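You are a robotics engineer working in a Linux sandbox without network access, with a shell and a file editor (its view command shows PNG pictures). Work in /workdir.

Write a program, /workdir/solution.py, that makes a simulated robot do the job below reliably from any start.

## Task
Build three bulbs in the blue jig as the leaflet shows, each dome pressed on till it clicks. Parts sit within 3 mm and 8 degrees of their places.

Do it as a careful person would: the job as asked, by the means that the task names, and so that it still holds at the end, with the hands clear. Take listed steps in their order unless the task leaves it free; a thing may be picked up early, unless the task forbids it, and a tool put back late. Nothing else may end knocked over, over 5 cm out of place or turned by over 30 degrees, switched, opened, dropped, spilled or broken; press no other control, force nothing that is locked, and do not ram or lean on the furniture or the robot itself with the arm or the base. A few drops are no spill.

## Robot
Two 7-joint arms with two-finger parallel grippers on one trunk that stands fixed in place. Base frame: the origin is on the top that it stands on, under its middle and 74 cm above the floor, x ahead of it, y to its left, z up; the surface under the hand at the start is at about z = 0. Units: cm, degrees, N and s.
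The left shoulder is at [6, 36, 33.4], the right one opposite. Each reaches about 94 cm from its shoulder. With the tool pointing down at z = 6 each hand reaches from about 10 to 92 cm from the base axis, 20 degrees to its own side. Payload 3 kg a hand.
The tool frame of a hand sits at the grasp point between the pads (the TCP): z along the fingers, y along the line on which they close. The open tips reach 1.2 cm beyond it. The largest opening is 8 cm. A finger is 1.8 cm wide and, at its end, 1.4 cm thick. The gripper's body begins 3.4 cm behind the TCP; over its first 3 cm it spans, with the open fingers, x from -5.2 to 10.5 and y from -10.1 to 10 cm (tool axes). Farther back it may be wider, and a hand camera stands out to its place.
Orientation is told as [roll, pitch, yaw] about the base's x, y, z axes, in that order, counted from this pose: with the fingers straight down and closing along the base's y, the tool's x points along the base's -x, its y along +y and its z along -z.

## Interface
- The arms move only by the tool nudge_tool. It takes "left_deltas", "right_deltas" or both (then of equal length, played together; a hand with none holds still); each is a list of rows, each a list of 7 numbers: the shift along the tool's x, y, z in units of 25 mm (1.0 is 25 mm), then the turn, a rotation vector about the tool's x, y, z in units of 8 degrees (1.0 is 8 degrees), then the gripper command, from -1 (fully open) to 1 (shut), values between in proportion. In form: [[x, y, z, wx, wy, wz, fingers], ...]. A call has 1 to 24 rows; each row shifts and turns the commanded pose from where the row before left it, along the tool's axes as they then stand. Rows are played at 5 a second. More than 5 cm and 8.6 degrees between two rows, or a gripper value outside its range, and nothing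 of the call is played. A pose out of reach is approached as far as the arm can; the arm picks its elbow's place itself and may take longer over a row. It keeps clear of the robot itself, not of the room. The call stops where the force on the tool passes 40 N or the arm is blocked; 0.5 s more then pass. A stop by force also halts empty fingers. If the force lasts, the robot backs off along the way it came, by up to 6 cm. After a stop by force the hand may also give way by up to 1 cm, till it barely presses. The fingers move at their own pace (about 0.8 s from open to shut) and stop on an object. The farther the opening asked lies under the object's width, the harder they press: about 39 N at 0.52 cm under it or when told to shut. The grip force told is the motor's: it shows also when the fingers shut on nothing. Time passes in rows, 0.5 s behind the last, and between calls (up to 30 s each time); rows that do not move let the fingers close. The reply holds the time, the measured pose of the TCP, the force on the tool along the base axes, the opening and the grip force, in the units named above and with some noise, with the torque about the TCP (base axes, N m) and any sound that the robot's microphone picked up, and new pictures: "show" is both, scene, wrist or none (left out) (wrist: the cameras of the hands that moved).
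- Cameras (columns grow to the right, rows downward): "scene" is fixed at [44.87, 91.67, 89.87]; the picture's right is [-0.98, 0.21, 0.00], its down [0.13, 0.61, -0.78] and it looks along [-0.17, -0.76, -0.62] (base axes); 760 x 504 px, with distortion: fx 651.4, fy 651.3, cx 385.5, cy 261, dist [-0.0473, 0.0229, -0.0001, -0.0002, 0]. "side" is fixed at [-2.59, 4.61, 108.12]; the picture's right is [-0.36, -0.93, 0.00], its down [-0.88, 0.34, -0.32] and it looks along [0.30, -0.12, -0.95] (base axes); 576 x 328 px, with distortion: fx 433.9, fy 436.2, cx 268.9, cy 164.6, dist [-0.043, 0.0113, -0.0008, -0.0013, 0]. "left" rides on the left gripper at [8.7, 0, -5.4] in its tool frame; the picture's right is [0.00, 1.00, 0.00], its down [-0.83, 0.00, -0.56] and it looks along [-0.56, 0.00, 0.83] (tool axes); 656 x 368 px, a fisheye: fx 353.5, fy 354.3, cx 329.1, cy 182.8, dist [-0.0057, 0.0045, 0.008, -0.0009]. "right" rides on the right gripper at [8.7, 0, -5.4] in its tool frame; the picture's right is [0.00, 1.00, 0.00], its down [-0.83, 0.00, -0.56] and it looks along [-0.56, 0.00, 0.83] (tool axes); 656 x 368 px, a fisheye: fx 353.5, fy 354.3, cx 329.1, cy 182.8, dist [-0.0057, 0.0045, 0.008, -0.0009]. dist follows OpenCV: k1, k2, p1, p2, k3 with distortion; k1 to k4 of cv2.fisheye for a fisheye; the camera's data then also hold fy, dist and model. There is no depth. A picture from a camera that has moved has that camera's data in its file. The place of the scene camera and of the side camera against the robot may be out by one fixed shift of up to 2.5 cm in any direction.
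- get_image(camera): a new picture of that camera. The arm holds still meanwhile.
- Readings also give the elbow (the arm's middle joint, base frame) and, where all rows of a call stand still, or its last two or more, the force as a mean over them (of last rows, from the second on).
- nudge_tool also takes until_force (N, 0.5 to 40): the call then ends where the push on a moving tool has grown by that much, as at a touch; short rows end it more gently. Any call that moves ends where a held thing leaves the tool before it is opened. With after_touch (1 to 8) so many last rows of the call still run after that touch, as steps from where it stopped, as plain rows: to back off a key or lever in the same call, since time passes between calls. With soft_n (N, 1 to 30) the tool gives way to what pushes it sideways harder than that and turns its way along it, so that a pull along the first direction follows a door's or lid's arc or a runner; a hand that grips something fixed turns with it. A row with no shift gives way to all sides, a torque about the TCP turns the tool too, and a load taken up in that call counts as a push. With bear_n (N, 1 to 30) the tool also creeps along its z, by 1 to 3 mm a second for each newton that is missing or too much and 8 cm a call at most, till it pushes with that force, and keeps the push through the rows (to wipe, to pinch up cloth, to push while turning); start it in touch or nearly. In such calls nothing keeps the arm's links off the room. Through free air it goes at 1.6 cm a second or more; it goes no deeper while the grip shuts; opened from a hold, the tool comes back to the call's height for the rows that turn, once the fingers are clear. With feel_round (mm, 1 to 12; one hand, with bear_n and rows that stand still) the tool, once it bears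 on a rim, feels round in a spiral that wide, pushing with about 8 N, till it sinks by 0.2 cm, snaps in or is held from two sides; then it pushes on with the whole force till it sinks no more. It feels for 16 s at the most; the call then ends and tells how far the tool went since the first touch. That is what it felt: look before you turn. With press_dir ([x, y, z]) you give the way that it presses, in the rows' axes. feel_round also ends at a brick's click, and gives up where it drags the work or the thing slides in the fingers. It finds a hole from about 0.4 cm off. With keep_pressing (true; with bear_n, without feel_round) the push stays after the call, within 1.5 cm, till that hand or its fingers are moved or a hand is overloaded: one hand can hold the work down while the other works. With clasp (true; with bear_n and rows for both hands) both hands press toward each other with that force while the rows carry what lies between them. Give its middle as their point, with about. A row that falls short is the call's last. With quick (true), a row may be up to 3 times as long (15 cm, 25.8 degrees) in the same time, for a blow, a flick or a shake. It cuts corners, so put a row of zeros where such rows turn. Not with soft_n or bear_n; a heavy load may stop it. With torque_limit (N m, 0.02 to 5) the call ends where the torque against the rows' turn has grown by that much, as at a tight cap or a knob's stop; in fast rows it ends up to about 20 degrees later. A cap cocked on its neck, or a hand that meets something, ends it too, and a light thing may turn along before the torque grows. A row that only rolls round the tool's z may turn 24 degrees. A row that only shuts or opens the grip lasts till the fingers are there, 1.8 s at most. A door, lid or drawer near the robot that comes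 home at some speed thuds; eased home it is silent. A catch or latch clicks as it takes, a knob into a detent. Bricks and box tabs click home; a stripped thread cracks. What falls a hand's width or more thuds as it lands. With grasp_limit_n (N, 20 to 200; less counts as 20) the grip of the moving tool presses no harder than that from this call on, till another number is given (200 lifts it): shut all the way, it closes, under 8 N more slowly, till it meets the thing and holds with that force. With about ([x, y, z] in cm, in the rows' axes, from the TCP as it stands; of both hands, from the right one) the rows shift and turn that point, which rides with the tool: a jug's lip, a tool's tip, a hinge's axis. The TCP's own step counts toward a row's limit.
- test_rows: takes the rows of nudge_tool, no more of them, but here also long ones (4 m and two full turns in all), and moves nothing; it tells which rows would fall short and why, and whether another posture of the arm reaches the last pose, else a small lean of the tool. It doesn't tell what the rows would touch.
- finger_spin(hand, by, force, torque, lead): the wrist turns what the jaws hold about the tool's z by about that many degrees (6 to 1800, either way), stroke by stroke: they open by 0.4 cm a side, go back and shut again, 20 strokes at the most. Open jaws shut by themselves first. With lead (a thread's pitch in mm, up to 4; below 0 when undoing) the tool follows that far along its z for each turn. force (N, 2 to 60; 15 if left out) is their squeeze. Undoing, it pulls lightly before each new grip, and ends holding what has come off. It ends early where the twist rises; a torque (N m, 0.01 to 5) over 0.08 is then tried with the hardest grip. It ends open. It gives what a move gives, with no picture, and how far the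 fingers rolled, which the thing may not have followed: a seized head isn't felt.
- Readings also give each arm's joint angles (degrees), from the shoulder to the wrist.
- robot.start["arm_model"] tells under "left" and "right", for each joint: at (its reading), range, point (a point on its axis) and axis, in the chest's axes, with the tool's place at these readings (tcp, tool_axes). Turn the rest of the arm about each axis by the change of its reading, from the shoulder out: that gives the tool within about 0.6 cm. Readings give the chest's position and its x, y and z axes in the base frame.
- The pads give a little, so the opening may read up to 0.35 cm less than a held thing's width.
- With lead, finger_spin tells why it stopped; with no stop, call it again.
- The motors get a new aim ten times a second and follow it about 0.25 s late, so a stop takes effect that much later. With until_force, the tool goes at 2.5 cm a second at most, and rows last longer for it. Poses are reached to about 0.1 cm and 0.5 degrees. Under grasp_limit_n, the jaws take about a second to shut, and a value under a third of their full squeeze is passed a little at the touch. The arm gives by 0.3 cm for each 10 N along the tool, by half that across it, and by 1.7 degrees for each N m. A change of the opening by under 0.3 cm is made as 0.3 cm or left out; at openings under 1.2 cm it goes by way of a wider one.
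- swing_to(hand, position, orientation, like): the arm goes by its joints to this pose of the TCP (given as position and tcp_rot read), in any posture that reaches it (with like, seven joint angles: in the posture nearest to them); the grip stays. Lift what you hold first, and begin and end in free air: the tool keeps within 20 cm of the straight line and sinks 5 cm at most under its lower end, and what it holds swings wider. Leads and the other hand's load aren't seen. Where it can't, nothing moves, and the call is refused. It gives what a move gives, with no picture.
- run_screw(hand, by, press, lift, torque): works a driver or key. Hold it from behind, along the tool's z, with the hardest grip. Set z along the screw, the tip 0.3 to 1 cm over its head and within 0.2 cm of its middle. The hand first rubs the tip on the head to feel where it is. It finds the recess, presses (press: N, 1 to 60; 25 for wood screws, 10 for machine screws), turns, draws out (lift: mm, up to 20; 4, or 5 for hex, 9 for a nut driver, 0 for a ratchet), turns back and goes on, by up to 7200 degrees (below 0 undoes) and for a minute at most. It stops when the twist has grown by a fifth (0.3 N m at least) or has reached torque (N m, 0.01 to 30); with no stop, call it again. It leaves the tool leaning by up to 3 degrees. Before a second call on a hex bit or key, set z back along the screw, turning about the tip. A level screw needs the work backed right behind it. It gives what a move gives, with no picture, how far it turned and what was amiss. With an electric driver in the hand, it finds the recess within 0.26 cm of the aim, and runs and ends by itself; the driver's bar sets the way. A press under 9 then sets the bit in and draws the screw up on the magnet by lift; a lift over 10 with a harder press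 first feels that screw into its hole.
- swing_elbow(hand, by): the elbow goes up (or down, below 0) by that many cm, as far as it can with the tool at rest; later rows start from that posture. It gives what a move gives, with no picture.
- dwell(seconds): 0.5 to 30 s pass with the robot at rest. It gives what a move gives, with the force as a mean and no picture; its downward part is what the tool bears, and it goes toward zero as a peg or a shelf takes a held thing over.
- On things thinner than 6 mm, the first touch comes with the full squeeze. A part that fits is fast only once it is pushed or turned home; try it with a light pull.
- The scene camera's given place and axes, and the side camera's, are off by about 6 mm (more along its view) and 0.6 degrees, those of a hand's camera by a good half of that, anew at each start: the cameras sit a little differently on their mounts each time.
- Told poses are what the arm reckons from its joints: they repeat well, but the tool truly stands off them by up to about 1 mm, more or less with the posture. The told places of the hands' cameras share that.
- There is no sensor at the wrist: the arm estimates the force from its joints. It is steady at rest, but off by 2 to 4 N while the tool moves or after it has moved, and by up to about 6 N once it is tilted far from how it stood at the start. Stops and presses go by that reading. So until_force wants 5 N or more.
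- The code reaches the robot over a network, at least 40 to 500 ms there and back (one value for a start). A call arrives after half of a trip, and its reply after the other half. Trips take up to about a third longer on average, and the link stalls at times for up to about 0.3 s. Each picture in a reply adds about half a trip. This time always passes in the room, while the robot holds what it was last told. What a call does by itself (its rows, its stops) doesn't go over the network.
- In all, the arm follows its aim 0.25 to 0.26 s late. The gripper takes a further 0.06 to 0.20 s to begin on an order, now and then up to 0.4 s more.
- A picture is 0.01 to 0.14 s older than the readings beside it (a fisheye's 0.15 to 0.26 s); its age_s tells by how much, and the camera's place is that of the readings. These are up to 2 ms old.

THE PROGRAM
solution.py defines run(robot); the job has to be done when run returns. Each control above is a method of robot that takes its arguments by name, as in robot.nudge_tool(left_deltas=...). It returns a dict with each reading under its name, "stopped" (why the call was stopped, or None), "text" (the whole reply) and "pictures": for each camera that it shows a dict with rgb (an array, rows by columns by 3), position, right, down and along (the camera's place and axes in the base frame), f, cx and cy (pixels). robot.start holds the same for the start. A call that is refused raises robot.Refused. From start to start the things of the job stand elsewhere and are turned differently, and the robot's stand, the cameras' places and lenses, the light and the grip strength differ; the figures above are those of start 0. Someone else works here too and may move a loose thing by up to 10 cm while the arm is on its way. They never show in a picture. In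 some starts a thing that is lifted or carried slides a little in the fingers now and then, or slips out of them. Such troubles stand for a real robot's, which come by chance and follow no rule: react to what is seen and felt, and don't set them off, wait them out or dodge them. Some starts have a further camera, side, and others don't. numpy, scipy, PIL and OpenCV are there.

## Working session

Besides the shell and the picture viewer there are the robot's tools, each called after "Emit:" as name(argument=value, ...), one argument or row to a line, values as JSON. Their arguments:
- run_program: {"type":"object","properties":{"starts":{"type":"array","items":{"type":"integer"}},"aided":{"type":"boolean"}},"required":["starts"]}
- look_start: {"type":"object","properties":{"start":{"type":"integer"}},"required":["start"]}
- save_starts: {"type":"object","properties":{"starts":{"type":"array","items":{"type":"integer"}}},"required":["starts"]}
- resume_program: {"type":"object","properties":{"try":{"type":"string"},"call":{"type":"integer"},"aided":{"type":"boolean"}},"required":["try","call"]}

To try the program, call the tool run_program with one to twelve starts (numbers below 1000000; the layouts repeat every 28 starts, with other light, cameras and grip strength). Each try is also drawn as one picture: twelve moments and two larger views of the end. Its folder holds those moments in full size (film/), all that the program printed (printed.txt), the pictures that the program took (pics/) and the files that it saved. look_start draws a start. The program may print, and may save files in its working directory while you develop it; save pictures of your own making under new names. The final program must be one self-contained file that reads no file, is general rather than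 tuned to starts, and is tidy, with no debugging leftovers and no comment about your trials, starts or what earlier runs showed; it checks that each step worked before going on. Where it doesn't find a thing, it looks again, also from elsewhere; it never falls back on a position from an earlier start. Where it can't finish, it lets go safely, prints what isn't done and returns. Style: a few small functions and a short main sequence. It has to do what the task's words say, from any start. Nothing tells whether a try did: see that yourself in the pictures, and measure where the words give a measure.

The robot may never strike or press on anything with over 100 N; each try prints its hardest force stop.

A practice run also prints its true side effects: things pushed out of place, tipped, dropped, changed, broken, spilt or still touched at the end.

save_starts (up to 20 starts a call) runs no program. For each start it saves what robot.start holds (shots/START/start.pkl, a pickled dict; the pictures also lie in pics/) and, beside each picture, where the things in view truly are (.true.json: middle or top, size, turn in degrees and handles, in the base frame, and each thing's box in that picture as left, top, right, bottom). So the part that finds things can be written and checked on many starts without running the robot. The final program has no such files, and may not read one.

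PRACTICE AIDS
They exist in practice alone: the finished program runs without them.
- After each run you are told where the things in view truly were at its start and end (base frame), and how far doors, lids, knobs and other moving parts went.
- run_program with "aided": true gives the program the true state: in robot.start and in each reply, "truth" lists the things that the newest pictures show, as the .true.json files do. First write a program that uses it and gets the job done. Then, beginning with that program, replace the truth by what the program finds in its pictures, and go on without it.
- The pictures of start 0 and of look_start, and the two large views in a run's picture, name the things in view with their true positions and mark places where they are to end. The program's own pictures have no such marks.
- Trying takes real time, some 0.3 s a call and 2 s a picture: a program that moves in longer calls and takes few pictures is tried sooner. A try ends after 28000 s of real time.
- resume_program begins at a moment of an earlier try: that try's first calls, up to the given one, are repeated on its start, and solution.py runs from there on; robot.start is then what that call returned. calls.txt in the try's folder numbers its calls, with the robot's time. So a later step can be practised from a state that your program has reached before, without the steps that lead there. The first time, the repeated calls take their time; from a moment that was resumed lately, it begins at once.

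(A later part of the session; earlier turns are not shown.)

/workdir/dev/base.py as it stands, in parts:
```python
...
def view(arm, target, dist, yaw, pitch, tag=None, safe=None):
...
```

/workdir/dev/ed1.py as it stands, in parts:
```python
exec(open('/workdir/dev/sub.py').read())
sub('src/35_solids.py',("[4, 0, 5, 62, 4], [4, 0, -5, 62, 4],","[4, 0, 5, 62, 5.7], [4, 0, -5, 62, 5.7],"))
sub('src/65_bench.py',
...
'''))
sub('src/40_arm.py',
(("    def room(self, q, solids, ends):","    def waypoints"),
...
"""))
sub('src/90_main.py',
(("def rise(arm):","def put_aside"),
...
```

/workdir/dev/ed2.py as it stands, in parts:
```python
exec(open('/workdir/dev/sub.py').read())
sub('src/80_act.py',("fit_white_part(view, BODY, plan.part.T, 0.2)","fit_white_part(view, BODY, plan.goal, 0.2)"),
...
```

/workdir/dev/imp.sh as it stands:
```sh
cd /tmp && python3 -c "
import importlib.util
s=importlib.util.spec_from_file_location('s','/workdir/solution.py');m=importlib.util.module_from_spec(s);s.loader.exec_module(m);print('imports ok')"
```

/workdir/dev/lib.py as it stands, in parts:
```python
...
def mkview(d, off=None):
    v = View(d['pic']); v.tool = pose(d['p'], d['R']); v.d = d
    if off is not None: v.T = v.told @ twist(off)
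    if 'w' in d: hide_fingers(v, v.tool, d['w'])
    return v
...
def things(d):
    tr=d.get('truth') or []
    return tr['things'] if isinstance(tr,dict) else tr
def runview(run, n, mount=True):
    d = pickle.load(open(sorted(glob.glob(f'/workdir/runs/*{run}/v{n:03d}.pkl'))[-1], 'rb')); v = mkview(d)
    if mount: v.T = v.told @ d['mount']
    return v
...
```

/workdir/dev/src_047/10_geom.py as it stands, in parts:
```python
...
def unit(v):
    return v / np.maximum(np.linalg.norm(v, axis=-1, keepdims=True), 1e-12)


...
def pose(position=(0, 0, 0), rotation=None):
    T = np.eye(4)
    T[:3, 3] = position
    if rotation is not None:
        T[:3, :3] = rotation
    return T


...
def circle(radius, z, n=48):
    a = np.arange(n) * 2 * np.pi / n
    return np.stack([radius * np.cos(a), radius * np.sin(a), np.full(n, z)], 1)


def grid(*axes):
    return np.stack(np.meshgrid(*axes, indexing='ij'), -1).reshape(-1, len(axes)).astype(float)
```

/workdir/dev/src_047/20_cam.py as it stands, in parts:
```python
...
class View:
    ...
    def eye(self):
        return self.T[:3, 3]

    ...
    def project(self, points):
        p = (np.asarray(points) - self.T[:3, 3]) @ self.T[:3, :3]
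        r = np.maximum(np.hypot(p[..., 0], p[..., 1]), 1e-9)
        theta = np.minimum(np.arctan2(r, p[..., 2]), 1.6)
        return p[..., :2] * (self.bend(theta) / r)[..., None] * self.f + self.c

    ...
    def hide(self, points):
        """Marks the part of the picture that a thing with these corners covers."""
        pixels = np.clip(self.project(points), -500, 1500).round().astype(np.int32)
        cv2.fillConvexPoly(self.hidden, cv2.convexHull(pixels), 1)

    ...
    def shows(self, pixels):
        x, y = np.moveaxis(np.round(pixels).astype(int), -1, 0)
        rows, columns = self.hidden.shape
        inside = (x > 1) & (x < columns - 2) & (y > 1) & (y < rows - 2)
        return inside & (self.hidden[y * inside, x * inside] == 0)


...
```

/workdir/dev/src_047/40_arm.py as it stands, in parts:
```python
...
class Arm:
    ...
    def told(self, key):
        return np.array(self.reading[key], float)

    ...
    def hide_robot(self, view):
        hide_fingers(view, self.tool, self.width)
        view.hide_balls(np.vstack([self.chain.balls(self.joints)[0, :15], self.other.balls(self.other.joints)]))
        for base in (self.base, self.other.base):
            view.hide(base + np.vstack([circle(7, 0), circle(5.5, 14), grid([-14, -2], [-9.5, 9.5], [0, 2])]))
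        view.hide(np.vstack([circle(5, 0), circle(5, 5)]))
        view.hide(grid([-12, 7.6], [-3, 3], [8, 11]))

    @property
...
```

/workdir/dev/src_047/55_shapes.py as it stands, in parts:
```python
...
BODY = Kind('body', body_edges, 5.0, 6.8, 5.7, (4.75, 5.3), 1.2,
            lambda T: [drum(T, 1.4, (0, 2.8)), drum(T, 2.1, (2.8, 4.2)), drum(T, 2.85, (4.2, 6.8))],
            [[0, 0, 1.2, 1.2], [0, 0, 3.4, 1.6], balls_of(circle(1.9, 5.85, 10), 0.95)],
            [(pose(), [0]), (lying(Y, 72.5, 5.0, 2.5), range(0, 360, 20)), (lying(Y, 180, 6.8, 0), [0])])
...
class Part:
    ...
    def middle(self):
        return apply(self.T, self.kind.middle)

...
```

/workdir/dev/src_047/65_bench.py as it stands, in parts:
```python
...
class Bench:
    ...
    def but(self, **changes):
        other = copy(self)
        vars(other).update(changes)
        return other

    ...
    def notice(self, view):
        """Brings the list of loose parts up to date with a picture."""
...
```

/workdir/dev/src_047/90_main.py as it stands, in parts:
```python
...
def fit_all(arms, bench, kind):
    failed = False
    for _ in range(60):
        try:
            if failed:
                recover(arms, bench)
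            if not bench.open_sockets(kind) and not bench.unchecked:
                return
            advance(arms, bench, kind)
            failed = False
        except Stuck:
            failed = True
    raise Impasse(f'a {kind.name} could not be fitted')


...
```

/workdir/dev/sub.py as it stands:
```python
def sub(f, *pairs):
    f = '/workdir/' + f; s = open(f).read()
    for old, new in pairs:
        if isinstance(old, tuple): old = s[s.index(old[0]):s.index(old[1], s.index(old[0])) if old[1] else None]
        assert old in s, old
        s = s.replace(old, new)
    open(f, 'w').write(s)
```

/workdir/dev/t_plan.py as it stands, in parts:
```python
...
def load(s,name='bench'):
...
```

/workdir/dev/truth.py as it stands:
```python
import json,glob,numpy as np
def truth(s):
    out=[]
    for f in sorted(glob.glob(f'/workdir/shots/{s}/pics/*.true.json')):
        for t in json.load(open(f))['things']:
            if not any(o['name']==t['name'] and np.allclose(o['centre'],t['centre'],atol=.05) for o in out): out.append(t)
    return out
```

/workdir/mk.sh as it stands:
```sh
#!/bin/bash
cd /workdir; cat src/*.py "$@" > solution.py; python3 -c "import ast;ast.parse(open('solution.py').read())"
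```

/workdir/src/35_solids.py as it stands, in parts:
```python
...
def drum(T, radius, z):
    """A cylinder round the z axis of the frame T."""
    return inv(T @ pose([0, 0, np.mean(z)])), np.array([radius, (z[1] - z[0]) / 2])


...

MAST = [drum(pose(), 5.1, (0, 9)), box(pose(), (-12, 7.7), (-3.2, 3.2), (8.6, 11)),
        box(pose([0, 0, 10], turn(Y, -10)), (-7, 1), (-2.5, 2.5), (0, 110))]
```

```bash
cd /workdir && for s in 209 218; do grep -B4 -A1 "^ *\(121\|95\) " runs/048_start$s/trace.txt | cut -c1-150 | sed 's/  */ /g'; echo; done | head -30; cat > dev/t_lost.py <<'EOF'
import sys
__name__='x'
exec(open('/workdir/dev/t_plan.py').read())
arms,b,d=load(202)
for run in ('048_start202','048_start184'):
  for f in sorted(glob.glob(f'/workdir/runs/{run}/v*.pkl'))[18:]:
    n=int(f[-7:-4]); v=runview(run,n); P=Part(BODY,pose([8,0,0]))
    base=v.shows(v.project(P.hull)).mean()
    if base<0.9 or unit(v.eye-P.middle)[2]<0.6: continue
    res=[]
    for foot,over in (([(5,0),(5,5)],([-12,7.6],[-3,3],[8,11])),([(5,0),(5,5)],([-12,7.5],[-3,3],[9,11])),([(4.9,5.5)],([-12,7.5],[-3,3],[9,11]))):
        v=runview(run,n); v.hide(np.vstack([circle(*a) for a in foot])); v.hide(grid(*over))
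        bb=b.but(parts=[],seen=b.seen.copy()); sh=v.shows(v.project(P.hull)).mean(); bb.notice(v)
        res.append('%.2f %s'%(sh,[(p.kind.name,p.middle[:2].round(1).tolist(),round(p.match,2)) for p in bb.parts if np.hypot(*p.middle[:2])<12]))
    print(run[-3:],n,v.eye.round(),res)
EOF
python3 dev/t_lost.py
```

```text
 91 186.2 pick r nudge n5 g0.00 T[10.58 6.74 10.36][-15.3 37.8 42.4] w5.67 F [ 0. -1. 1.] 
 92 188.3 set_down r swing off0 T[19.29 6. 32.82][-21.9 29.6 69.9] w5.67 F [ 0. -0. -0.] [ 47. 4. 26. 112. -1. 98. 2.] 
 93 190.5 set_down r swing off0 T[46.19 4. 9.23][-15.5 37.8 42.9] w5.67 F [-1. 1. 3.] [43. 46. 3. 84. -2. 90. 1.] 
 94 191.8 set_down r dwell T[46.18 4. 9.22][-15.5 37.7 43. ] w5.67 F [-1. 1. 3.] 
 95 191.8 set_down r get_i T[46.18 4. 9.22][-15.5 37.7 43. ] w5.67 F [-1. 1. 3.] 
 96 193.3 set_down r nudge n1 g0.00 T[46.17 4.01 9.22][-15.7 37.7 43.5] w5.67 F [-1. 1. 3.] 
--
 117 231.0 pick r nudge n5 g0.00 T[39.92 -8.5 10.4 ][-29.7 37.9 71.8] w0.81 F [-1. 0. -1.] 
 118 232.9 r swing off1 T[29.91 -8.44 20.45][-29.6 38. 71.6] w0.81 F [ 1. -1. -0.] [ 56. 6. 0. 131. -14. 86. -13.] 
 119 235.6 r swing off0 T[11.27 5.83 10.28][-11.9 44. 28.6] w0.81 F [2. 1. 2.] [ 50. 23. 21. 128. 22. 67. 27.] 
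 120 236.6 r nudge n1 g0.00 T[11.28 5.84 10.29][-11.9 44. 28.6] w0.81 F [2. 1. 2.] 
 121 240.9 r nudge n10 g0.00 until=8 T[6.26 3. 3.55][-11.9 44. 28.6] w0.81 F [2. 0. 2.] 
 122 242.7 recover r dwell T[6.26 2.99 3.56][-11.9 44. 28.6] w0.81 F [2. 0. 2.] 

 91 191.0 pick l nudge n5 g0.00 T[29.83 12.75 10.24][ 13.5 38.2 -37.6] w0.82 F [-2. -2. -2.] 
 92 192.9 l swing off9 T[22.67 -0.06 20.3 ][ 0.1 40. 0.3] w0.82 F [-2. -1. -1.] [ 44. 1. 8. 139. 32. 71. 33.] 
 93 194.5 l swing off3 T[12.69 -0.04 10.31][ 0.1 40. -0.2] w0.82 F [-2. -2. 2.] [ 58. 8. 9. 149. 47. 52. 27.] 
 94 195.6 l nudge n1 g0.00 T[12.7 -0.03 10.31][ 0.1 40. -0.2] w0.82 F [-2. -1. 2.] 
 95 200.0 l nudge n10 g0.00 until=8 T[ 6.91 -0.01 3.57][ 0.1 40. -0.2] w0.82 F [ 0. -1. 0.] 
 96 201.8 recover l dwell T[ 6.93 -0.01 3.59][ 0.1 40. -0.2] w0.80 F [ 0. -1. 0.] 
--
 117 249.4 l swing off0 T[11.88 -2.6 10.34][ 11.6 44. -28.3] w1.07 F [-2. -2. 1.] [ 73. 18. -3. 134. 30. 69. 18.] 
 118 250.5 l nudge n1 g0.00 T[11.91 -2.59 10.34][ 11.7 44.1 -28.4] w1.07 F [-2. -2. 1.] 
 119 255.3 l nudge n10 g0.00 until=8 T[ 7.7 -0.19 1.93][ 11.6 44. -28.3] w1.07 F [-2. -0. -1.] 
 120 256.6 l nudge n1 g3.30 grasp=25 T[ 7.72 -0.18 1.93][ 11.7 44. -28.4] w3.27 F [-2. -0. -1.] 
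 121 259.0 l nudge n7 g3.30 T[11.91 -2.64 10.32][ 11.6 44. -28.3] w3.27 F [-2. 0. -2.] 
 122 260.2 recover l nudge n2 g3.30 T[11.89 -2.62 13.29][ 11.7 44. -28.4] w3.27 F [-2. -1. -1.] 

202 28 [ 9.  0. 38.] ['0.58 []', '0.62 []', '0.62 []']
202 29 [29.  1. 38.] ['0.49 []', '0.49 []', "0.98 [('body', [8.0, 0.0], np.float64(1.0))]"]
202 38 [-10. -33.  37.] ['0.48 []', '0.63 []', '0.63 []']
202 39 [ 20. -14.  38.] ['0.72 []', '0.77 []', "0.87 [('body', [7.9, 0.0], np.float64(0.76))]"]
202 40 [19. -7. 29.] ['0.69 []', '0.70 []', "0.95 [('body', [7.9, 0.0], np.float64(0.9))]"]
202 42 [12.  4. 29.] ['0.70 []', '0.77 []', '0.77 []']
202 53 [ 9.  0. 30.] ['0.59 []', '0.67 []', '0.67 []']
202 55 [25.  2. 30.] ['0.45 []', '0.45 []', "0.99 [('body', [8.0, 0.0], np.float64(0.99))]"]
202 61 [16. 13. 30.] ['0.75 []', "0.82 [('body', [8.0, 0.1], np.float64(0.79))]", "0.89 [('body', [8.0, 0.1], np.float64(0.89))]"]
202 69 [16. -0. 38.] ["0.73 [('body', [7.5, 4.8], np.float64(0.93))]", "0.82 [('body', [7.5, 4.8], np.float64(0.93))]", "0.83 [('body', [7.5, 4.8], np.float64(0.93))]"]
184 23 [ -9. -29.  37.] ['0.41 []', '0.56 []', '0.56 []']
184 29 [ 9. -0. 37.] ['0.58 []', '0.64 []', '0.64 []']
184 30 [29.  2. 37.] ['0.48 []', '0.48 []', "0.99 [('body', [7.9, -0.2], np.float64(0.99))]"]
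184 39 [ -9. -33.  37.] ['0.52 []', '0.66 []', '0.66 []']
184 41 [19. -7. 29.] ['0.68 []', '0.69 []', "0.95 [('body', [7.9, -0.0], np.float64(0.87))]"]
184 42 [12.  4. 29.] ['0.71 []', "0.80 [('body', [8.0, -0.0], np.float64(0.79))]", "0.80 [('body', [8.0, -0.0], np.float64(0.79))]"]
184 54 [ 9. -0. 29.] ['0.60 []', '0.67 []', '0.67 []']
184 55 [25.  2. 29.] ['0.44 []', '0.44 []', "0.99 [('body', [8.0, -0.1], np.float64(0.97))]"]
184 70 [17. -0. 37.] ["0.75 [('body', [8.0, -0.1], np.float64(0.76))]", "0.79 [('body', [8.0, -0.1], np.float64(0.79))]", "0.84 [('body', [8.0, -0.1], np.float64(0.79))]"]
```

```bash
cd /workdir && cat > dev/ed.py <<'EOF'
exec(open('/workdir/dev/sub.py').read())
sub('src/35_solids.py',("drum(pose(), 5.1, (0, 9))","drum(pose(), 5.5, (0, 9))"))
sub('src/40_arm.py',('''        view.hide(np.vstack([circle(5, 0), circle(5, 5)]))
        view.hide(grid([-12, 7.6], [-3, 3], [8, 11]))
''','''        view.hide(circle(5, 5.5))           # the mast's foot and what rides on it
        view.hide(grid([-12, 7.5], [-3, 3], [9, 11]))
'''))
EOF
python3 dev/ed.py; cat > dev/t_fp.py <<'EOF'
import sys
_a=sys.argv[1:]
__name__='x'
exec(open('/workdir/dev/t_plan.py').read())
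arms,b,d=load(202); b.screens=[]; b.tray=None
b.within=lambda P: np.hypot(P[...,0],P[...,1])<16
fs=sorted(glob.glob('/workdir/runs/04[1-4]_start*/v*.pkl')+glob.glob('/workdir/runs/03[5-6]_start*/v*.pkl'))[int(_a[0])::2]
n=0; t0=time.time()
for f in fs:
    if time.time()-t0>520: break
    dd=pickle.load(open(f,'rb')); e=np.array(dd['pic']['position'])
    if dd['held'] or unit(e-[3,0,2])[2]<0.6 or np.linalg.norm(e)>62: continue
    v=mkview(dd); v.T=v.told@dd['mount']
    if not v.shows(v.project(np.array([4.,0,2]))): continue
    v.hide(circle(5,5.5)); v.hide(grid([-12,7.5],[-3,3],[9,11]))
    bb=b.but(parts=[],seen=b.seen.copy()); bb.notice(v); n+=1
    for p in bb.parts:
        tr=[np.linalg.norm(np.array(t['centre'])-p.middle) for t in things(dd) if t['name'].endswith(p.kind.name)]
        if np.hypot(*p.middle[:2])<13 and min(tr,default=9)>1.5: print(f[14:],p.kind.name,p.middle.round(1),round(p.match,2),flush=True)
print(n,'views')
EOF
(python3 dev/t_fp.py 0 > dev/o1.txt 2>&1 &); python3 dev/t_fp.py 1; sleep 5; cat dev/o1.txt
```

```text
035_start303/v002.pkl body [10.6  6.4  5. ] 0.95
035_start303/v012.pkl body [10.7  6.5  5. ] 0.96
035_start303/v024.pkl body [10.7  6.4  4.9] 0.99
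035_start303/v026.pkl body [10.7  6.4  4.9] 0.92
036_start311/v009.pkl body [12.7  0.5  5. ] 0.98
036_start311/v011.pkl body [12.8  0.3  5. ] 0.98
036_start311/v013.pkl body [12.7  0.4  5. ] 0.9
036_start311/v019.pkl body [12.8  0.6  4.9] 0.81
036_start325/v011.pkl body [12.8 -1.1  5. ] 0.92
036_start325/v013.pkl body [12.8 -1.2  5. ] 0.82
036_start325/v023.pkl body [12.7 -1.3  4.9] 0.86
036_start327/v013.pkl body [ 9.8 -2.8  5. ] 0.88
041_start353/v002.pkl body [12.4 -0.7  5. ] 0.97
041_start353/v012.pkl body [12.7 -1.2  5. ] 0.92
041_start353/v020.pkl body [12.8 -1.3  4.9] 0.83
041_start359/v002.pkl body [10.8  6.   5. ] 0.97
041_start359/v012.pkl body [10.7  6.4  5. ] 0.93
041_start359/v028.pkl body [10.8  6.4  4.9] 0.93
042_start367/v002.pkl body [12.7  0.5  5. ] 0.92
042_start367/v012.pkl body [12.9  0.5  5. ] 0.89
042_start367/v018.pkl body [12.7  0.5  5. ] 0.94
043_start387/v002.pkl body [10.6  6.2  5. ] 0.97
043_start387/v012.pkl body [10.6  6.4  5. ] 0.87
043_start387/v034.pkl body [10.8  6.5  4.9] 0.96
044_start227/v002.pkl body [12.8  0.4  5. ] 0.89
044_start227/v012.pkl body [12.9  0.5  5. ] 0.89
044_start227/v018.pkl body [12.8  0.2  4.9] 0.97
044_start227/v022.pkl body [12.7  0.2  5. ] 0.85
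044_start227/v030.pkl body [12.9  0.4  5. ] 0.98
242 views
035_start303/v007.pkl body [10.6  6.4  5. ] 0.98
035_start303/v011.pkl body [10.7  6.5  5. ] 0.96
035_start303/v013.pkl body [11.1  6.5  5. ] 0.85
035_start303/v023.pkl body [10.7  6.4  4.9] 0.93
035_start303/v025.pkl body [10.7  6.4  4.9] 0.9
036_start311/v002.pkl body [13.   0.3  5. ] 0.81
036_start311/v012.pkl body [12.9  0.5  5. ] 0.93
036_start311/v018.pkl body [12.8  0.6  4.9] 0.99
036_start325/v012.pkl body [12.8 -1.1  5. ] 0.87
036_start325/v022.pkl body [12.7 -1.3  4.9] 0.89
036_start327/v026.pkl body [ 9.9 -2.6  5. ] 0.87
041_start353/v007.pkl body [12.4 -0.7  5.1] 0.99
041_start353/v011.pkl body [12.8 -1.2  5. ] 0.95
041_start353/v019.pkl body [12.9 -1.1  4.9] 0.93
041_start359/v007.pkl body [10.9  6.1  4.9] 0.85
041_start359/v011.pkl body [10.7  6.4  5. ] 0.98
041_start359/v013.pkl body [10.8  6.5  5. ] 0.96
041_start359/v029.pkl body [10.8  6.4  4.9] 0.99
042_start367/v007.pkl body [12.7  0.5  4.9] 0.9
042_start367/v009.pkl body [12.7  0.6  5. ] 0.99
042_start367/v011.pkl body [12.9  0.4  5. ] 0.97
042_start367/v013.pkl body [12.8  0.3  5. ] 0.91
042_start367/v019.pkl body [12.7  0.5  4.9] 0.87
043_start387/v007.pkl body [10.6  6.2  5. ] 0.98
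043_start387/v011.pkl body [10.6  6.3  5. ] 0.96
043_start387/v013.pkl body [10.7  6.4  5. ] 0.85
043_start387/v033.pkl body [10.8  6.4  4.9] 0.89
044_start227/v007.pkl body [12.8  0.5  4.9] 0.82
044_start227/v013.pkl body [12.9  0.2  5. ] 0.83
044_start227/v023.pkl body [12.8  0.2  5. ] 0.83
248 views
```

```bash
cd /workdir && grep -H . runs/04[1-3]_start*/printed.txt | cut -c1-200; cat > dev/ed.py <<'EOF'
exec(open('/workdir/dev/sub.py').read())
sub('src/90_main.py',('''        except Stuck:
            failed = True
''','''        except Stuck as trouble:
            print(f'Trying again, as {trouble}.')
            failed = True
'''))
EOF
python3 dev/ed.py; cat dev/plan_all.sh; bash dev/plan_all.sh
```

```text
runs/042_start372/printed.txt:Not finished, as a body could not be fitted: socket 1 lacks its body, driver, plate, dome; socket 2 lacks its body, driver, plate, dome; socket 3 lacks its body, driver, 
runs/043_start379/printed.txt:Not finished, as no plate can be brought into the jig: socket 1 lacks its dome; socket 2 lacks its dome; socket 3 lacks its plate, dome.
cd /workdir; L=($(cat dev/latest_benches.txt))
timeout 570 python3 dev/t_plan.py ${L[@]:0:14} > dev/tp_a.txt 2>&1 &
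timeout 570 python3 dev/t_plan.py ${L[@]:14} > dev/tp_b.txt 2>&1; wait
cat dev/tp_a.txt dev/tp_b.txt | wc -l; grep -h "FAIL\|Error" dev/tp_a.txt dev/tp_b.txt; awk '{print $1":"$NF}' dev/tp_a.txt dev/tp_b.txt | xargs
28
0:10s 1:16s 2:34s 3:10s 4:12s 5:23s 6:12s 7:19s 8:23s 9:10s 10:9s 11:16s 12:26s 13:23s 14:11s 15:12s 16:16s 17:8s 18:21s 19:12s 20:9s 21:16s 22:8s 23:31s 24:31s 25:9s 26:14s 27:25s
```

```bash
cd /workdir && ./mk.sh && bash dev/imp.sh && md5sum solution.py && awk 'length>120' solution.py | wc -l && grep -c "dev logging\|pickle\|open(" solution.py; cp -r src dev/src_049; head -30 solution.py
```

```text
imports ok
8b95e0ef5b01757a24e743934279606f  solution.py
0
0
"""Builds three bulbs in the blue jig: bodies, drivers, diode plates, and domes that are pressed on till they click.

The hands' cameras find the jig and the parts. Each part is looked at closely, picked up, measured between the
fingers, lowered into its socket by feel, and checked. One that can't be taken as it stands is first set down
elsewhere. After a step that fails, the hands are freed, the bench is looked over again and a new plan is made.
"""
from contextlib import suppress
from copy import copy
from itertools import islice, product

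import cv2
import numpy as np
from scipy import ndimage
from scipy.optimize import least_squares
from scipy.sparse.csgraph import dijkstra
from scipy.spatial.distance import cdist
from scipy.spatial.transform import Rotation

# ---------------------------------------------------------------- geometry (cm, degrees)

X, Y, Z = np.eye(3)
DOWN = np.diag([-1.0, 1.0, -1.0])


def unit(v):
    return v / np.maximum(np.linalg.norm(v, axis=-1, keepdims=True), 1e-12)


def turn(axis, angle):
    """Rotation matrix (or a stack of them) about a unit axis."""
```

Emit:
run_program(
  starts=[472,473,474,475,476,477,478,479,480,481,482,483],
)

```text
start 472: the program ran to its end; ended at 988 s after 495 calls; force stops 0; side effects: none; picture: runs/049_start472/film.png
truly, at the start (base frame, cm): bulb body middle [42.9, 19.4, 3.4], turned -34.0 degrees; bulb driver middle [10.7, 19.6, 1.5], turned -134.0 degrees; diode plate middle [16.0, -16.7, 0.7], turned 126.0 degrees; bulb body middle [24.3, -2.3, 3.4], turned 74.0 degrees; bulb driver middle [12.6, -7.6, 1.5], turned 43.0 degrees; diode plate middle [42.1, -14.0, 0.7], turned -38.0 degrees; bulb body middle [23.4, 11.4, 2.0], turned 16.0 degrees; bulb driver middle [17.6, 24.8, 1.5], turned -137.0 degrees; diode plate middle [24.0, -33.0, 0.7], turned -172.0 degrees; opal dome middle [24.9, -24.5, 2.1], turned -85.0 degrees; opal dome middle [39.0, 1.9, 2.1], turned -48.0 degrees; opal dome middle [40.7, -34.3, 2.1], turned -95.0 degrees; leaflet middle [59.1, 3.1, 13.3], turned -90.0 degrees; scrap tray middle [32.2, 56.0, 1.5], turned -90.0 degrees
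truly, at the end (base frame, cm): bulb body middle [29.2, -11.8, 4.6], turned -90.0 degrees; bulb driver middle [29.2, -3.0, 5.5], turned -90.0 degrees; diode plate middle [29.2, -11.8, 7.8], turned 159.0 degrees; bulb body middle [29.2, -3.0, 4.6], turned 90.0 degrees; bulb driver middle [29.2, 5.7, 5.5], turned -91.0 degrees; diode plate middle [29.2, 5.7, 7.8], turned -10.0 degrees; bulb body middle [29.2, 5.8, 4.6], turned 90.0 degrees; bulb driver middle [29.2, -11.9, 5.5], turned -90.0 degrees; diode plate middle [29.2, -3.1, 7.8], turned -113.0 degrees; opal dome middle [29.2, -3.0, 9.4], turned -84.0 degrees; opal dome middle [29.2, -11.8, 9.4], turned 41.0 degrees; opal dome middle [29.2, 5.8, 9.4], turned -64.0 degrees

start 473: the program ran to its end; ended at 717 s after 426 calls; force stops 0; side effects: none; picture: runs/049_start473/film.png
truly, at the start (base frame, cm): bulb body middle [42.6, 6.4, 3.4], turned -44.0 degrees; bulb driver middle [44.6, 14.9, 1.5], turned 13.0 degrees; diode plate middle [44.5, -40.6, 0.7], turned 63.0 degrees; bulb body middle [27.7, 21.8, 4.0], turned -75.0 degrees; bulb driver middle [13.8, -8.3, 1.5], turned -159.0 degrees; diode plate middle [37.9, -57.1, 0.7], turned -150.0 degrees; bulb body middle [28.1, 7.9, 4.0], turned -3.0 degrees; bulb driver middle [19.9, -3.2, 1.5], turned -171.0 degrees; diode plate middle [27.7, -36.8, 0.7], turned 146.0 degrees; opal dome middle [16.1, -21.5, 2.1], turned -81.0 degrees; opal dome middle [23.0, -60.2, 2.1], turned -152.0 degrees; opal dome middle [40.8, -15.3, 2.1], turned 160.0 degrees; leaflet middle [59.9, -12.9, 13.3], turned -95.0 degrees
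truly, at the end (base frame, cm): bulb body middle [29.2, -13.0, 4.6], turned -91.0 degrees; bulb driver middle [29.2, -13.0, 5.5], turned -91.0 degrees; diode plate middle [29.2, -13.0, 7.8], turned 121.0 degrees; bulb body middle [29.2, -21.8, 4.6], turned -90.0 degrees; bulb driver middle [29.2, -4.1, 5.5], turned -89.0 degrees; diode plate middle [29.2, -21.8, 7.8], turned -91.0 degrees; bulb body middle [29.2, -4.2, 4.6], turned -89.0 degrees; bulb driver middle [29.2, -21.8, 5.5], turned -90.0 degrees; diode plate middle [29.2, -4.2, 7.8], turned -123.0 degrees; opal dome middle [29.2, -4.2, 9.4], turned -50.0 degrees; opal dome middle [29.2, -21.8, 9.4], turned -62.0 degrees; opal dome middle [29.2, -13.0, 9.4], turned 129.0 degrees

start 474: the program ran to its end; ended at 731 s after 459 calls; force stops 0; side effects: none; picture: runs/049_start474/film.png
truly, at the start (base frame, cm): bulb body middle [25.2, 14.7, 4.0], turned -139.0 degrees; bulb driver middle [25.4, 36.5, 2.1], turned 29.0 degrees; diode plate middle [11.9, -21.7, 0.7], turned -49.0 degrees; bulb body middle [45.6, 35.5, 3.4], turned 104.0 degrees; bulb driver middle [31.2, 24.8, 2.1], turned -107.0 degrees; diode plate middle [47.9, -36.4, 0.7], turned 168.0 degrees; bulb body middle [14.9, 6.4, 3.4], turned -133.0 degrees; bulb driver middle [18.1, 29.1, 1.5], turned -149.0 degrees; diode plate middle [24.6, -35.2, 0.7], turned -79.0 degrees; opal dome middle [19.1, -10.4, 2.1], turned 85.0 degrees; opal dome middle [36.4, -1.7, 2.1], turned 129.0 degrees; opal dome middle [37.8, -16.7, 2.1], turned 58.0 degrees; leaflet middle [54.1, -8.2, 13.3], turned -92.0 degrees; scrap tray middle [32.2, 56.0, 1.5], turned -90.0 degrees
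truly, at the end (base frame, cm): bulb body middle [29.2, -3.0, 4.6], turned -89.0 degrees; diode plate middle [29.2, -11.9, 7.8], turned -18.0 degrees; bulb body middle [29.2, -11.8, 4.6], turned 91.0 degrees; diode plate middle [29.2, 5.8, 7.8], turned -162.0 degrees; bulb body middle [29.2, 5.8, 4.6], turned -91.0 degrees; diode plate middle [29.3, -3.0, 7.8], turned -43.0 degrees; opal dome middle [29.2, -11.8, 9.4], turned 25.0 degrees; opal dome middle [29.2, 5.8, 9.4], turned -172.0 degrees; opal dome middle [29.2, -3.0, 9.4], turned -32.0 degrees
Trying again, as the plate isn't where it was.
Trying again, as the plate is gone.

start 475: the program ran to its end; ended at 1022 s after 484 calls; force stops 0; side effects: none; picture: runs/049_start475/film.png
truly, at the start (base frame, cm): bulb body middle [42.7, 6.7, 3.4], turned 121.0 degrees; bulb driver middle [37.7, 3.4, 0.5], turned 94.0 degrees; diode plate middle [23.3, -44.1, 0.7], turned -134.0 degrees; bulb body middle [32.2, 23.3, 3.4], turned 148.0 degrees; diode plate middle [35.7, -41.6, 0.7], turned 179.0 degrees; bulb body middle [28.7, -3.0, 4.0], turned 111.0 degrees; bulb driver middle [43.2, -12.8, 1.5], turned -143.0 degrees; diode plate middle [27.6, -64.0, 0.7], turned 73.0 degrees; opal dome middle [17.2, -22.8, 2.1], turned -26.0 degrees; opal dome middle [39.8, -26.7, 2.1], turned -23.0 degrees; opal dome middle [50.8, -51.3, 2.1], turned 17.0 degrees; leaflet middle [59.6, -20.2, 13.3], turned -89.0 degrees; scrap tray middle [32.2, 36.0, 1.5], turned -90.0 degrees
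truly, at the end (base frame, cm): bulb body middle [29.2, -23.0, 4.6], turned 91.0 degrees; bulb driver middle [29.2, -31.8, 5.5], turned -92.0 degrees; diode plate middle [29.2, -14.2, 7.8], turned -135.0 degrees; bulb body middle [29.2, -31.8, 4.6], turned 88.0 degrees; diode plate middle [29.2, -31.9, 7.8], turned -153.0 degrees; bulb body middle [29.2, -14.2, 4.6], turned 90.0 degrees; diode plate middle [29.3, -23.0, 7.8], turned 136.0 degrees; opal dome middle [29.2, -23.0, 9.4], turned -85.0 degrees; opal dome middle [29.2, -14.2, 9.4], turned 97.0 degrees; opal dome middle [29.2, -31.8, 9.4], turned 45.0 degrees

start 476: the program ran to its end; ended at 719 s after 456 calls; force stops 0; side effects: none; picture: runs/049_start476/film.png
truly, at the start (base frame, cm): bulb body middle [48.7, 8.7, 3.4], turned -147.0 degrees; bulb driver middle [7.5, 7.7, 1.5], turned -10.0 degrees; diode plate middle [20.5, -26.7, 0.7], turned -174.0 degrees; bulb body middle [22.2, 26.7, 4.0], turned 54.0 degrees; bulb driver middle [29.5, 19.6, 2.1], turned 80.0 degrees; diode plate middle [19.6, -49.1, 0.7], turned -68.0 degrees; bulb body middle [19.4, -9.3, 3.4], turned -141.0 degrees; bulb driver middle [25.8, 13.8, 2.1], turned 21.0 degrees; diode plate middle [15.1, -62.6, 0.7], turned 139.0 degrees; opal dome middle [33.4, -32.1, 2.1], turned -107.0 degrees; opal dome middle [42.2, -12.7, 2.1], turned -163.0 degrees; opal dome middle [34.9, -53.4, 2.1], turned -72.0 degrees; leaflet middle [59.6, -18.6, 13.3], turned -92.0 degrees; scrap tray middle [32.2, 46.0, 1.5], turned -90.0 degrees
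truly, at the end (base frame, cm): bulb body middle [29.2, -13.0, 4.6], turned -91.0 degrees; bulb driver middle [29.2, -21.8, 5.5], turned -91.0 degrees; diode plate middle [29.2, -13.0, 7.8], turned -114.0 degrees; bulb body middle [29.2, -21.8, 4.6], turned 90.0 degrees; bulb driver middle [29.2, -13.1, 5.5], turned -91.0 degrees; diode plate middle [29.3, -4.2, 7.8], turned -95.0 degrees; bulb body middle [29.2, -4.2, 4.6], turned -90.0 degrees; bulb driver middle [29.2, -4.2, 5.5], turned -90.0 degrees; diode plate middle [29.2, -21.8, 7.8], turned -71.0 degrees; opal dome middle [29.2, -21.8, 9.4], turned -15.0 degrees; opal dome middle [29.2, -13.0, 9.4], turned 167.0 degrees; opal dome middle [29.2, -4.2, 9.4], turned 20.0 degrees
Trying again, as the dome isn't where it was.
Trying again, as the dome can't be made out.

start 477: the program ran to its end; ended at 842 s after 458 calls; force stops 0; side effects: none; picture: runs/049_start477/film.png
truly, at the start (base frame, cm): bulb body middle [18.4, 4.2, 3.4], turned -85.0 degrees; bulb driver middle [46.6, -21.0, 1.5], turned 167.0 degrees; diode plate middle [40.2, -25.3, 0.7], turned -142.0 degrees; bulb body middle [42.6, 3.5, 3.4], turned -177.0 degrees; bulb driver middle [9.1, 14.7, 1.5], turned -56.0 degrees; diode plate middle [20.0, -54.0, 0.7], turned -141.0 degrees; bulb body middle [26.6, 21.5, 3.4], turned 66.0 degrees; bulb driver middle [28.0, 6.6, 2.1], turned 98.0 degrees; diode plate middle [19.1, -32.5, 0.7], turned -147.0 degrees; opal dome middle [15.4, -23.4, 2.1], turned 173.0 degrees; opal dome middle [41.5, -41.4, 2.1], turned -128.0 degrees; opal dome middle [30.9, -41.4, 2.1], turned 59.0 degrees; leaflet middle [60.1, -16.6, 13.3], turned -86.0 degrees; scrap tray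 middle [32.2, 36.0, 1.5], turned -90.0 degrees
truly, at the end (base frame, cm): bulb body middle [29.2, -14.2, 4.6], turned -90.0 degrees; diode plate middle [29.2, -14.2, 7.8], turned -79.0 degrees; bulb body middle [29.2, -23.0, 4.6], turned 91.0 degrees; diode plate middle [29.3, -31.8, 7.8], turned -75.0 degrees; bulb body middle [29.2, -31.8, 4.6], turned -89.0 degrees; diode plate middle [29.2, -23.0, 7.8], turned -176.0 degrees; opal dome middle [29.2, -14.2, 9.4], turned -126.0 degrees; opal dome middle [29.2, -23.0, 9.4], turned -39.0 degrees; opal dome middle [29.2, -31.8, 9.4], turned 60.0 degrees

start 478: the program ran to its end; ended at 831 s after 483 calls; force stops 0; side effects: none; picture: runs/049_start478/film.png
truly, at the start (base frame, cm): bulb body middle [50.8, 42.7, 3.4], turned -103.0 degrees; bulb driver middle [32.4, 30.1, 2.1], turned 158.0 degrees; diode plate middle [43.4, 5.6, 0.7], turned 179.0 degrees; bulb body middle [50.4, 30.8, 3.4], turned -31.0 degrees; bulb driver middle [42.1, 38.6, 1.5], turned 39.0 degrees; diode plate middle [12.4, 1.2, 0.7], turned 20.0 degrees; bulb body middle [13.4, 24.8, 3.4], turned 113.0 degrees; bulb driver middle [41.7, 53.8, 1.5], turned 53.0 degrees; diode plate middle [2.4, -23.8, 0.7], turned 141.0 degrees; opal dome middle [38.9, -4.0, 2.1], turned -25.0 degrees; opal dome middle [21.4, -9.4, 2.1], turned 52.0 degrees; opal dome middle [28.6, -26.1, 2.1], turned -102.0 degrees; scrap tray middle [32.2, 66.0, 1.5], turned -90.0 degrees; leaflet middle [59.9, 2.4, 13.3], turned -93.0 degrees
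truly, at the end (base frame, cm): bulb body middle [29.2, 7.0, 4.6], turned -90.0 degrees; bulb driver middle [29.2, 15.8, 5.5], turned -89.0 degrees; diode plate middle [29.2, 7.0, 7.8], turned -150.0 degrees; bulb body middle [29.2, -1.8, 4.6], turned -90.0 degrees; diode plate middle [29.2, 15.8, 7.8], turned -98.0 degrees; bulb body middle [29.2, 15.8, 4.6], turned 90.0 degrees; diode plate middle [29.2, -1.9, 7.8], turned -132.0 degrees; opal dome middle [29.2, 7.0, 9.4], turned 6.0 degrees; opal dome middle [29.2, -1.8, 9.4], turned 84.0 degrees; opal dome middle [29.2, 15.8, 9.4], turned -41.0 degrees

start 479: the program ran to its end; ended at 883 s after 489 calls; force stops 0; side effects: none; picture: runs/049_start479/film.png
truly, at the start (base frame, cm): bulb body middle [28.5, 25.9, 4.0], turned 14.0 degrees; bulb driver middle [26.9, 40.4, 1.5], turned 130.0 degrees; diode plate middle [23.2, 3.9, 0.7], turned -101.0 degrees; bulb body middle [12.9, 0.5, 3.4], turned 83.0 degrees; bulb driver middle [41.3, 7.8, 1.5], turned 111.0 degrees; diode plate middle [14.8, -10.5, 0.7], turned -103.0 degrees; bulb body middle [46.4, 23.8, 3.4], turned -1.0 degrees; bulb driver middle [40.5, 33.7, 1.5], turned -28.0 degrees; diode plate middle [44.9, -17.3, 0.7], turned 164.0 degrees; opal dome middle [27.0, -22.8, 2.1], turned 172.0 degrees; opal dome middle [23.9, -49.5, 2.1], turned -53.0 degrees; opal dome middle [17.4, -23.4, 2.1], turned 172.0 degrees; leaflet middle [62.2, -12.6, 13.3], turned -90.0 degrees
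truly, at the end (base frame, cm): bulb body middle [29.2, 5.8, 4.6], turned 89.0 degrees; bulb driver middle [29.2, -3.0, 5.5], turned -92.0 degrees; diode plate middle [29.2, 5.8, 7.8], turned 168.0 degrees; bulb body middle [29.2, -3.0, 4.6], turned 88.0 degrees; bulb driver middle [29.2, -11.8, 5.5], turned -90.0 degrees; diode plate middle [29.2, -11.9, 7.8], turned -102.0 degrees; bulb body middle [29.2, -11.8, 4.6], turned -90.0 degrees; bulb driver middle [29.2, 5.8, 5.5], turned -91.0 degrees; diode plate middle [29.2, -3.0, 7.8], turned 164.0 degrees; opal dome middle [29.2, -11.8, 9.4], turned 172.0 degrees; opal dome middle [29.2, 5.8, 9.4], turned 5.0 degrees; opal dome middle [29.2, -3.0, 9.4], turned -128.0 degrees
Trying again, as the dome doesn't sit right.

start 480: the program ran to its end; ended at 779 s after 459 calls; force stops 0; side effects: none; picture: runs/049_start480/film.png
truly, at the start (base frame, cm): bulb body middle [39.4, -4.5, 3.4], turned 85.0 degrees; bulb driver middle [28.4, 24.3, 2.1], turned 84.0 degrees; diode plate middle [21.1, -38.9, 0.7], turned 30.0 degrees; bulb body middle [22.6, 9.9, 4.0], turned -180.0 degrees; bulb driver middle [16.3, 4.3, 1.5], turned 129.0 degrees; diode plate middle [39.1, -58.5, 0.7], turned 56.0 degrees; bulb body middle [16.0, -9.3, 3.4], turned -91.0 degrees; bulb driver middle [33.1, -5.1, 1.5], turned 110.0 degrees; diode plate middle [30.5, -46.3, 0.7], turned -91.0 degrees; opal dome middle [40.2, -22.1, 2.1], turned -43.0 degrees; opal dome middle [6.9, -16.5, 2.1], turned -79.0 degrees; opal dome middle [39.9, -37.2, 2.1], turned -161.0 degrees; leaflet middle [56.1, -0.2, 13.3], turned -90.0 degrees
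truly, at the end (base frame, cm): bulb body middle [29.2, -13.0, 4.6], turned 90.0 degrees; diode plate middle [29.2, -4.2, 7.8], turned -60.0 degrees; bulb body middle [29.2, -21.8, 4.6], turned 90.0 degrees; bulb body middle [29.2, -4.2, 4.6], turned -90.0 degrees; diode plate middle [29.2, -21.9, 7.8], turned -31.0 degrees; opal dome middle [29.2, -13.0, 9.4], turned -74.0 degrees; opal dome middle [29.2, -4.2, 9.4], turned -49.0 degrees; opal dome middle [29.2, -21.8, 9.4], turned -71.0 degrees

start 481: the program ran to its end; ended at 897 s after 494 calls; force stops 0; side effects: none; picture: runs/049_start481/film.png
truly, at the start (base frame, cm): bulb body middle [33.1, 26.3, 3.4], turned -43.0 degrees; bulb driver middle [31.0, -3.7, 1.5], turned -27.0 degrees; diode plate middle [46.0, -52.9, 0.7], turned 177.0 degrees; bulb body middle [8.0, -14.3, 3.4], turned 58.0 degrees; bulb driver middle [19.1, 22.4, 2.1], turned 50.0 degrees; diode plate middle [36.4, -51.3, 0.7], turned 94.0 degrees; bulb body middle [2.2, 17.6, 3.4], turned -175.0 degrees; bulb driver middle [35.8, -1.0, 1.5], turned 154.0 degrees; diode plate middle [5.3, -23.0, 0.7], turned 170.0 degrees; opal dome middle [38.6, -25.4, 2.1], turned 163.0 degrees; opal dome middle [36.1, -34.8, 2.1], turned -164.0 degrees; opal dome middle [19.1, -57.9, 2.1], turned 136.0 degrees; leaflet middle [56.3, -16.3, 13.3], turned -91.0 degrees
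truly, at the end (base frame, cm): bulb body middle [24.2, -26.8, 4.6], turned -90.0 degrees; diode plate middle [24.2, -18.1, 7.8], turned -154.0 degrees; bulb body middle [24.2, -9.2, 4.6], turned 89.0 degrees; diode plate middle [24.2, -9.3, 7.8], turned -146.0 degrees; bulb body middle [24.2, -18.0, 4.6], turned -91.0 degrees; diode plate middle [24.2, -26.8, 7.8], turned 139.0 degrees; opal dome middle [24.2, -18.0, 9.4], turned 161.0 degrees; opal dome middle [24.2, -9.2, 9.4], turned -165.0 degrees; opal dome middle [24.2, -26.8, 9.4], turned -104.0 degrees
Trying again, as the right hand didn't get to its place.

start 482: the program ran to its end; ended at 853 s after 499 calls; force stops 0; side effects: none; picture: runs/049_start482/film.png
truly, at the start (base frame, cm): bulb body middle [34.7, -24.6, 4.0], turned -144.0 degrees; bulb driver middle [21.9, -15.8, 2.1], turned 125.0 degrees; diode plate middle [17.1, -82.9, 0.7], turned -119.0 degrees; bulb body middle [12.7, -22.3, 3.4], turned 27.0 degrees; bulb driver middle [35.3, -46.5, 1.5], turned 53.0 degrees; diode plate middle [28.2, -76.5, 0.7], turned -6.0 degrees; bulb body middle [42.5, -41.5, 3.4], turned 72.0 degrees; bulb driver middle [34.8, -35.3, 1.5], turned 122.0 degrees; diode plate middle [35.6, -61.5, 0.7], turned -163.0 degrees; opal dome middle [17.7, -67.1, 2.1], turned -142.0 degrees; opal dome middle [45.7, -82.4, 2.1], turned 3.0 degrees; opal dome middle [33.5, -90.7, 2.1], turned 75.0 degrees; leaflet middle [61.1, -30.9, 13.3], turned -92.0 degrees; scrap tray middle [32.2, 16.0, 1.5], turned -90.0 degrees
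truly, at the end (base frame, cm): bulb body middle [29.2, -43.0, 4.6], turned 91.0 degrees; bulb driver middle [29.2, -34.3, 5.5], turned -90.0 degrees; diode plate middle [29.2, -51.8, 7.8], turned -89.0 degrees; bulb body middle [29.2, -51.8, 4.6], turned 90.0 degrees; bulb driver middle [29.2, -43.0, 5.5], turned -87.0 degrees; diode plate middle [29.2, -34.3, 7.8], turned 54.0 degrees; bulb body middle [29.2, -34.2, 4.6], turned 91.0 degrees; bulb driver middle [29.2, -51.7, 5.5], turned -91.0 degrees; diode plate middle [29.1, -43.0, 7.8], turned -162.0 degrees; opal dome middle [29.2, -43.0, 9.4], turned -111.0 degrees; opal dome middle [29.2, -51.8, 9.4], turned 3.0 degrees; opal dome middle [29.2, -34.2, 9.4], turned 106.0 degrees

start 483: the program ran to its end; ended at 1797 s after 878 calls; force stops 0; side effects: none; picture: runs/049_start483/film.png
truly, at the start (base frame, cm): bulb body middle [23.7, 14.7, 3.4], turned -107.0 degrees; bulb driver middle [42.9, 47.9, 1.5], turned -132.0 degrees; diode plate middle [35.4, -14.6, 0.7], turned 128.0 degrees; bulb body middle [36.6, 17.9, 3.4], turned 59.0 degrees; bulb driver middle [37.3, 9.4, 1.5], turned 29.0 degrees; diode plate middle [24.5, -25.4, 0.7], turned 106.0 degrees; bulb body middle [14.7, 25.2, 3.4], turned -92.0 degrees; bulb driver middle [45.2, 35.9, 1.5], turned 89.0 degrees; diode plate middle [12.3, 1.4, 0.7], turned 116.0 degrees; opal dome middle [22.6, -37.9, 2.1], turned -84.0 degrees; opal dome middle [42.9, -33.1, 2.1], turned -142.0 degrees; opal dome middle [37.8, -1.6, 2.1], turned -107.0 degrees; leaflet middle [58.2, -3.2, 13.3], turned -100.0 degrees
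truly, at the end (base frame, cm): bulb body middle [33.2, 10.7, 2.6], turned -92.0 degrees; bulb driver middle [42.9, 47.9, 1.5], turned -132.0 degrees; diode plate middle [35.4, -14.6, 0.7], turned 128.0 degrees; bulb body middle [29.2, 15.8, 4.6], turned 89.0 degrees; bulb driver middle [16.2, -13.1, 1.5], turned -30.0 degrees; diode plate middle [24.5, -25.4, 0.7], turned 106.0 degrees; bulb body middle [29.2, 7.0, 4.6], turned -91.0 degrees; bulb driver middle [45.2, 35.9, 1.5], turned 89.0 degrees; diode plate middle [12.3, 1.4, 0.7], turned 116.0 degrees; opal dome middle [22.6, -37.9, 2.1], turned -84.0 degrees; opal dome middle [42.9, -33.1, 2.1], turned -142.0 degrees; opal dome middle [37.8, -1.6, 2.1], turned -107.0 degrees
Trying again, as the right arm was stopped on its way.
Trying again, as the body is gone.
Trying again, as the body is gone.
Trying again, as the body is gone.
Trying again, as the body is gone.
Trying again, as the body is gone.
Trying again, as the body is gone.
Trying again, as the body is gone.
Trying again, as the body is gone.
Trying again, as the body is gone.
Trying again, as the body is gone.
Trying again, as the body is gone.
Trying again, as the body is gone.
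Trying again, as the body is gone.
Trying again, as the body is gone.
Trying again, as the body is gone.
Trying again, as the body is gone.
Trying again, as the body is gone.
Trying again, as the body is gone.
Trying again, as the body is gone.
Trying again, as the body is gone.
Trying again, as the driver is gone.
Trying again, as the body is gone.
Trying again, as the body is gone.
Trying again, as the body is gone.
Trying again, as the body is gone.
Trying again, as the body is gone.
Trying again, as the body is gone.
Trying again, as the body is gone.
Trying again, as the body is gone.
Trying again, as the body is gone.
Trying again, as the body is gone.
Trying again, as the body is gone.
Trying again, as the body is gone.
Trying again, as the body is gone.
Trying again, as the body is gone.
Trying again, as the body is gone.
Trying again, as the body is gone.
Trying again, as the body is gone.
Trying again, as the body is gone.
Trying again, as the body is gone.
Trying again, as the body is gone.
Trying again, as the body is gone.
Trying again, as the body is gone.
Trying again, as the body is gone.
Trying again, as the body is gone.
Trying again, as the body is gone.
Trying again, as the body is gone.
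Trying again, as the body is gone.
Not finished, as a body could not be fitted: socket 1 lacks its driver, plate, dome; socket 2 lacks its driver, plate, dome; socket 3 lacks its body, driver, plate, dome.
```

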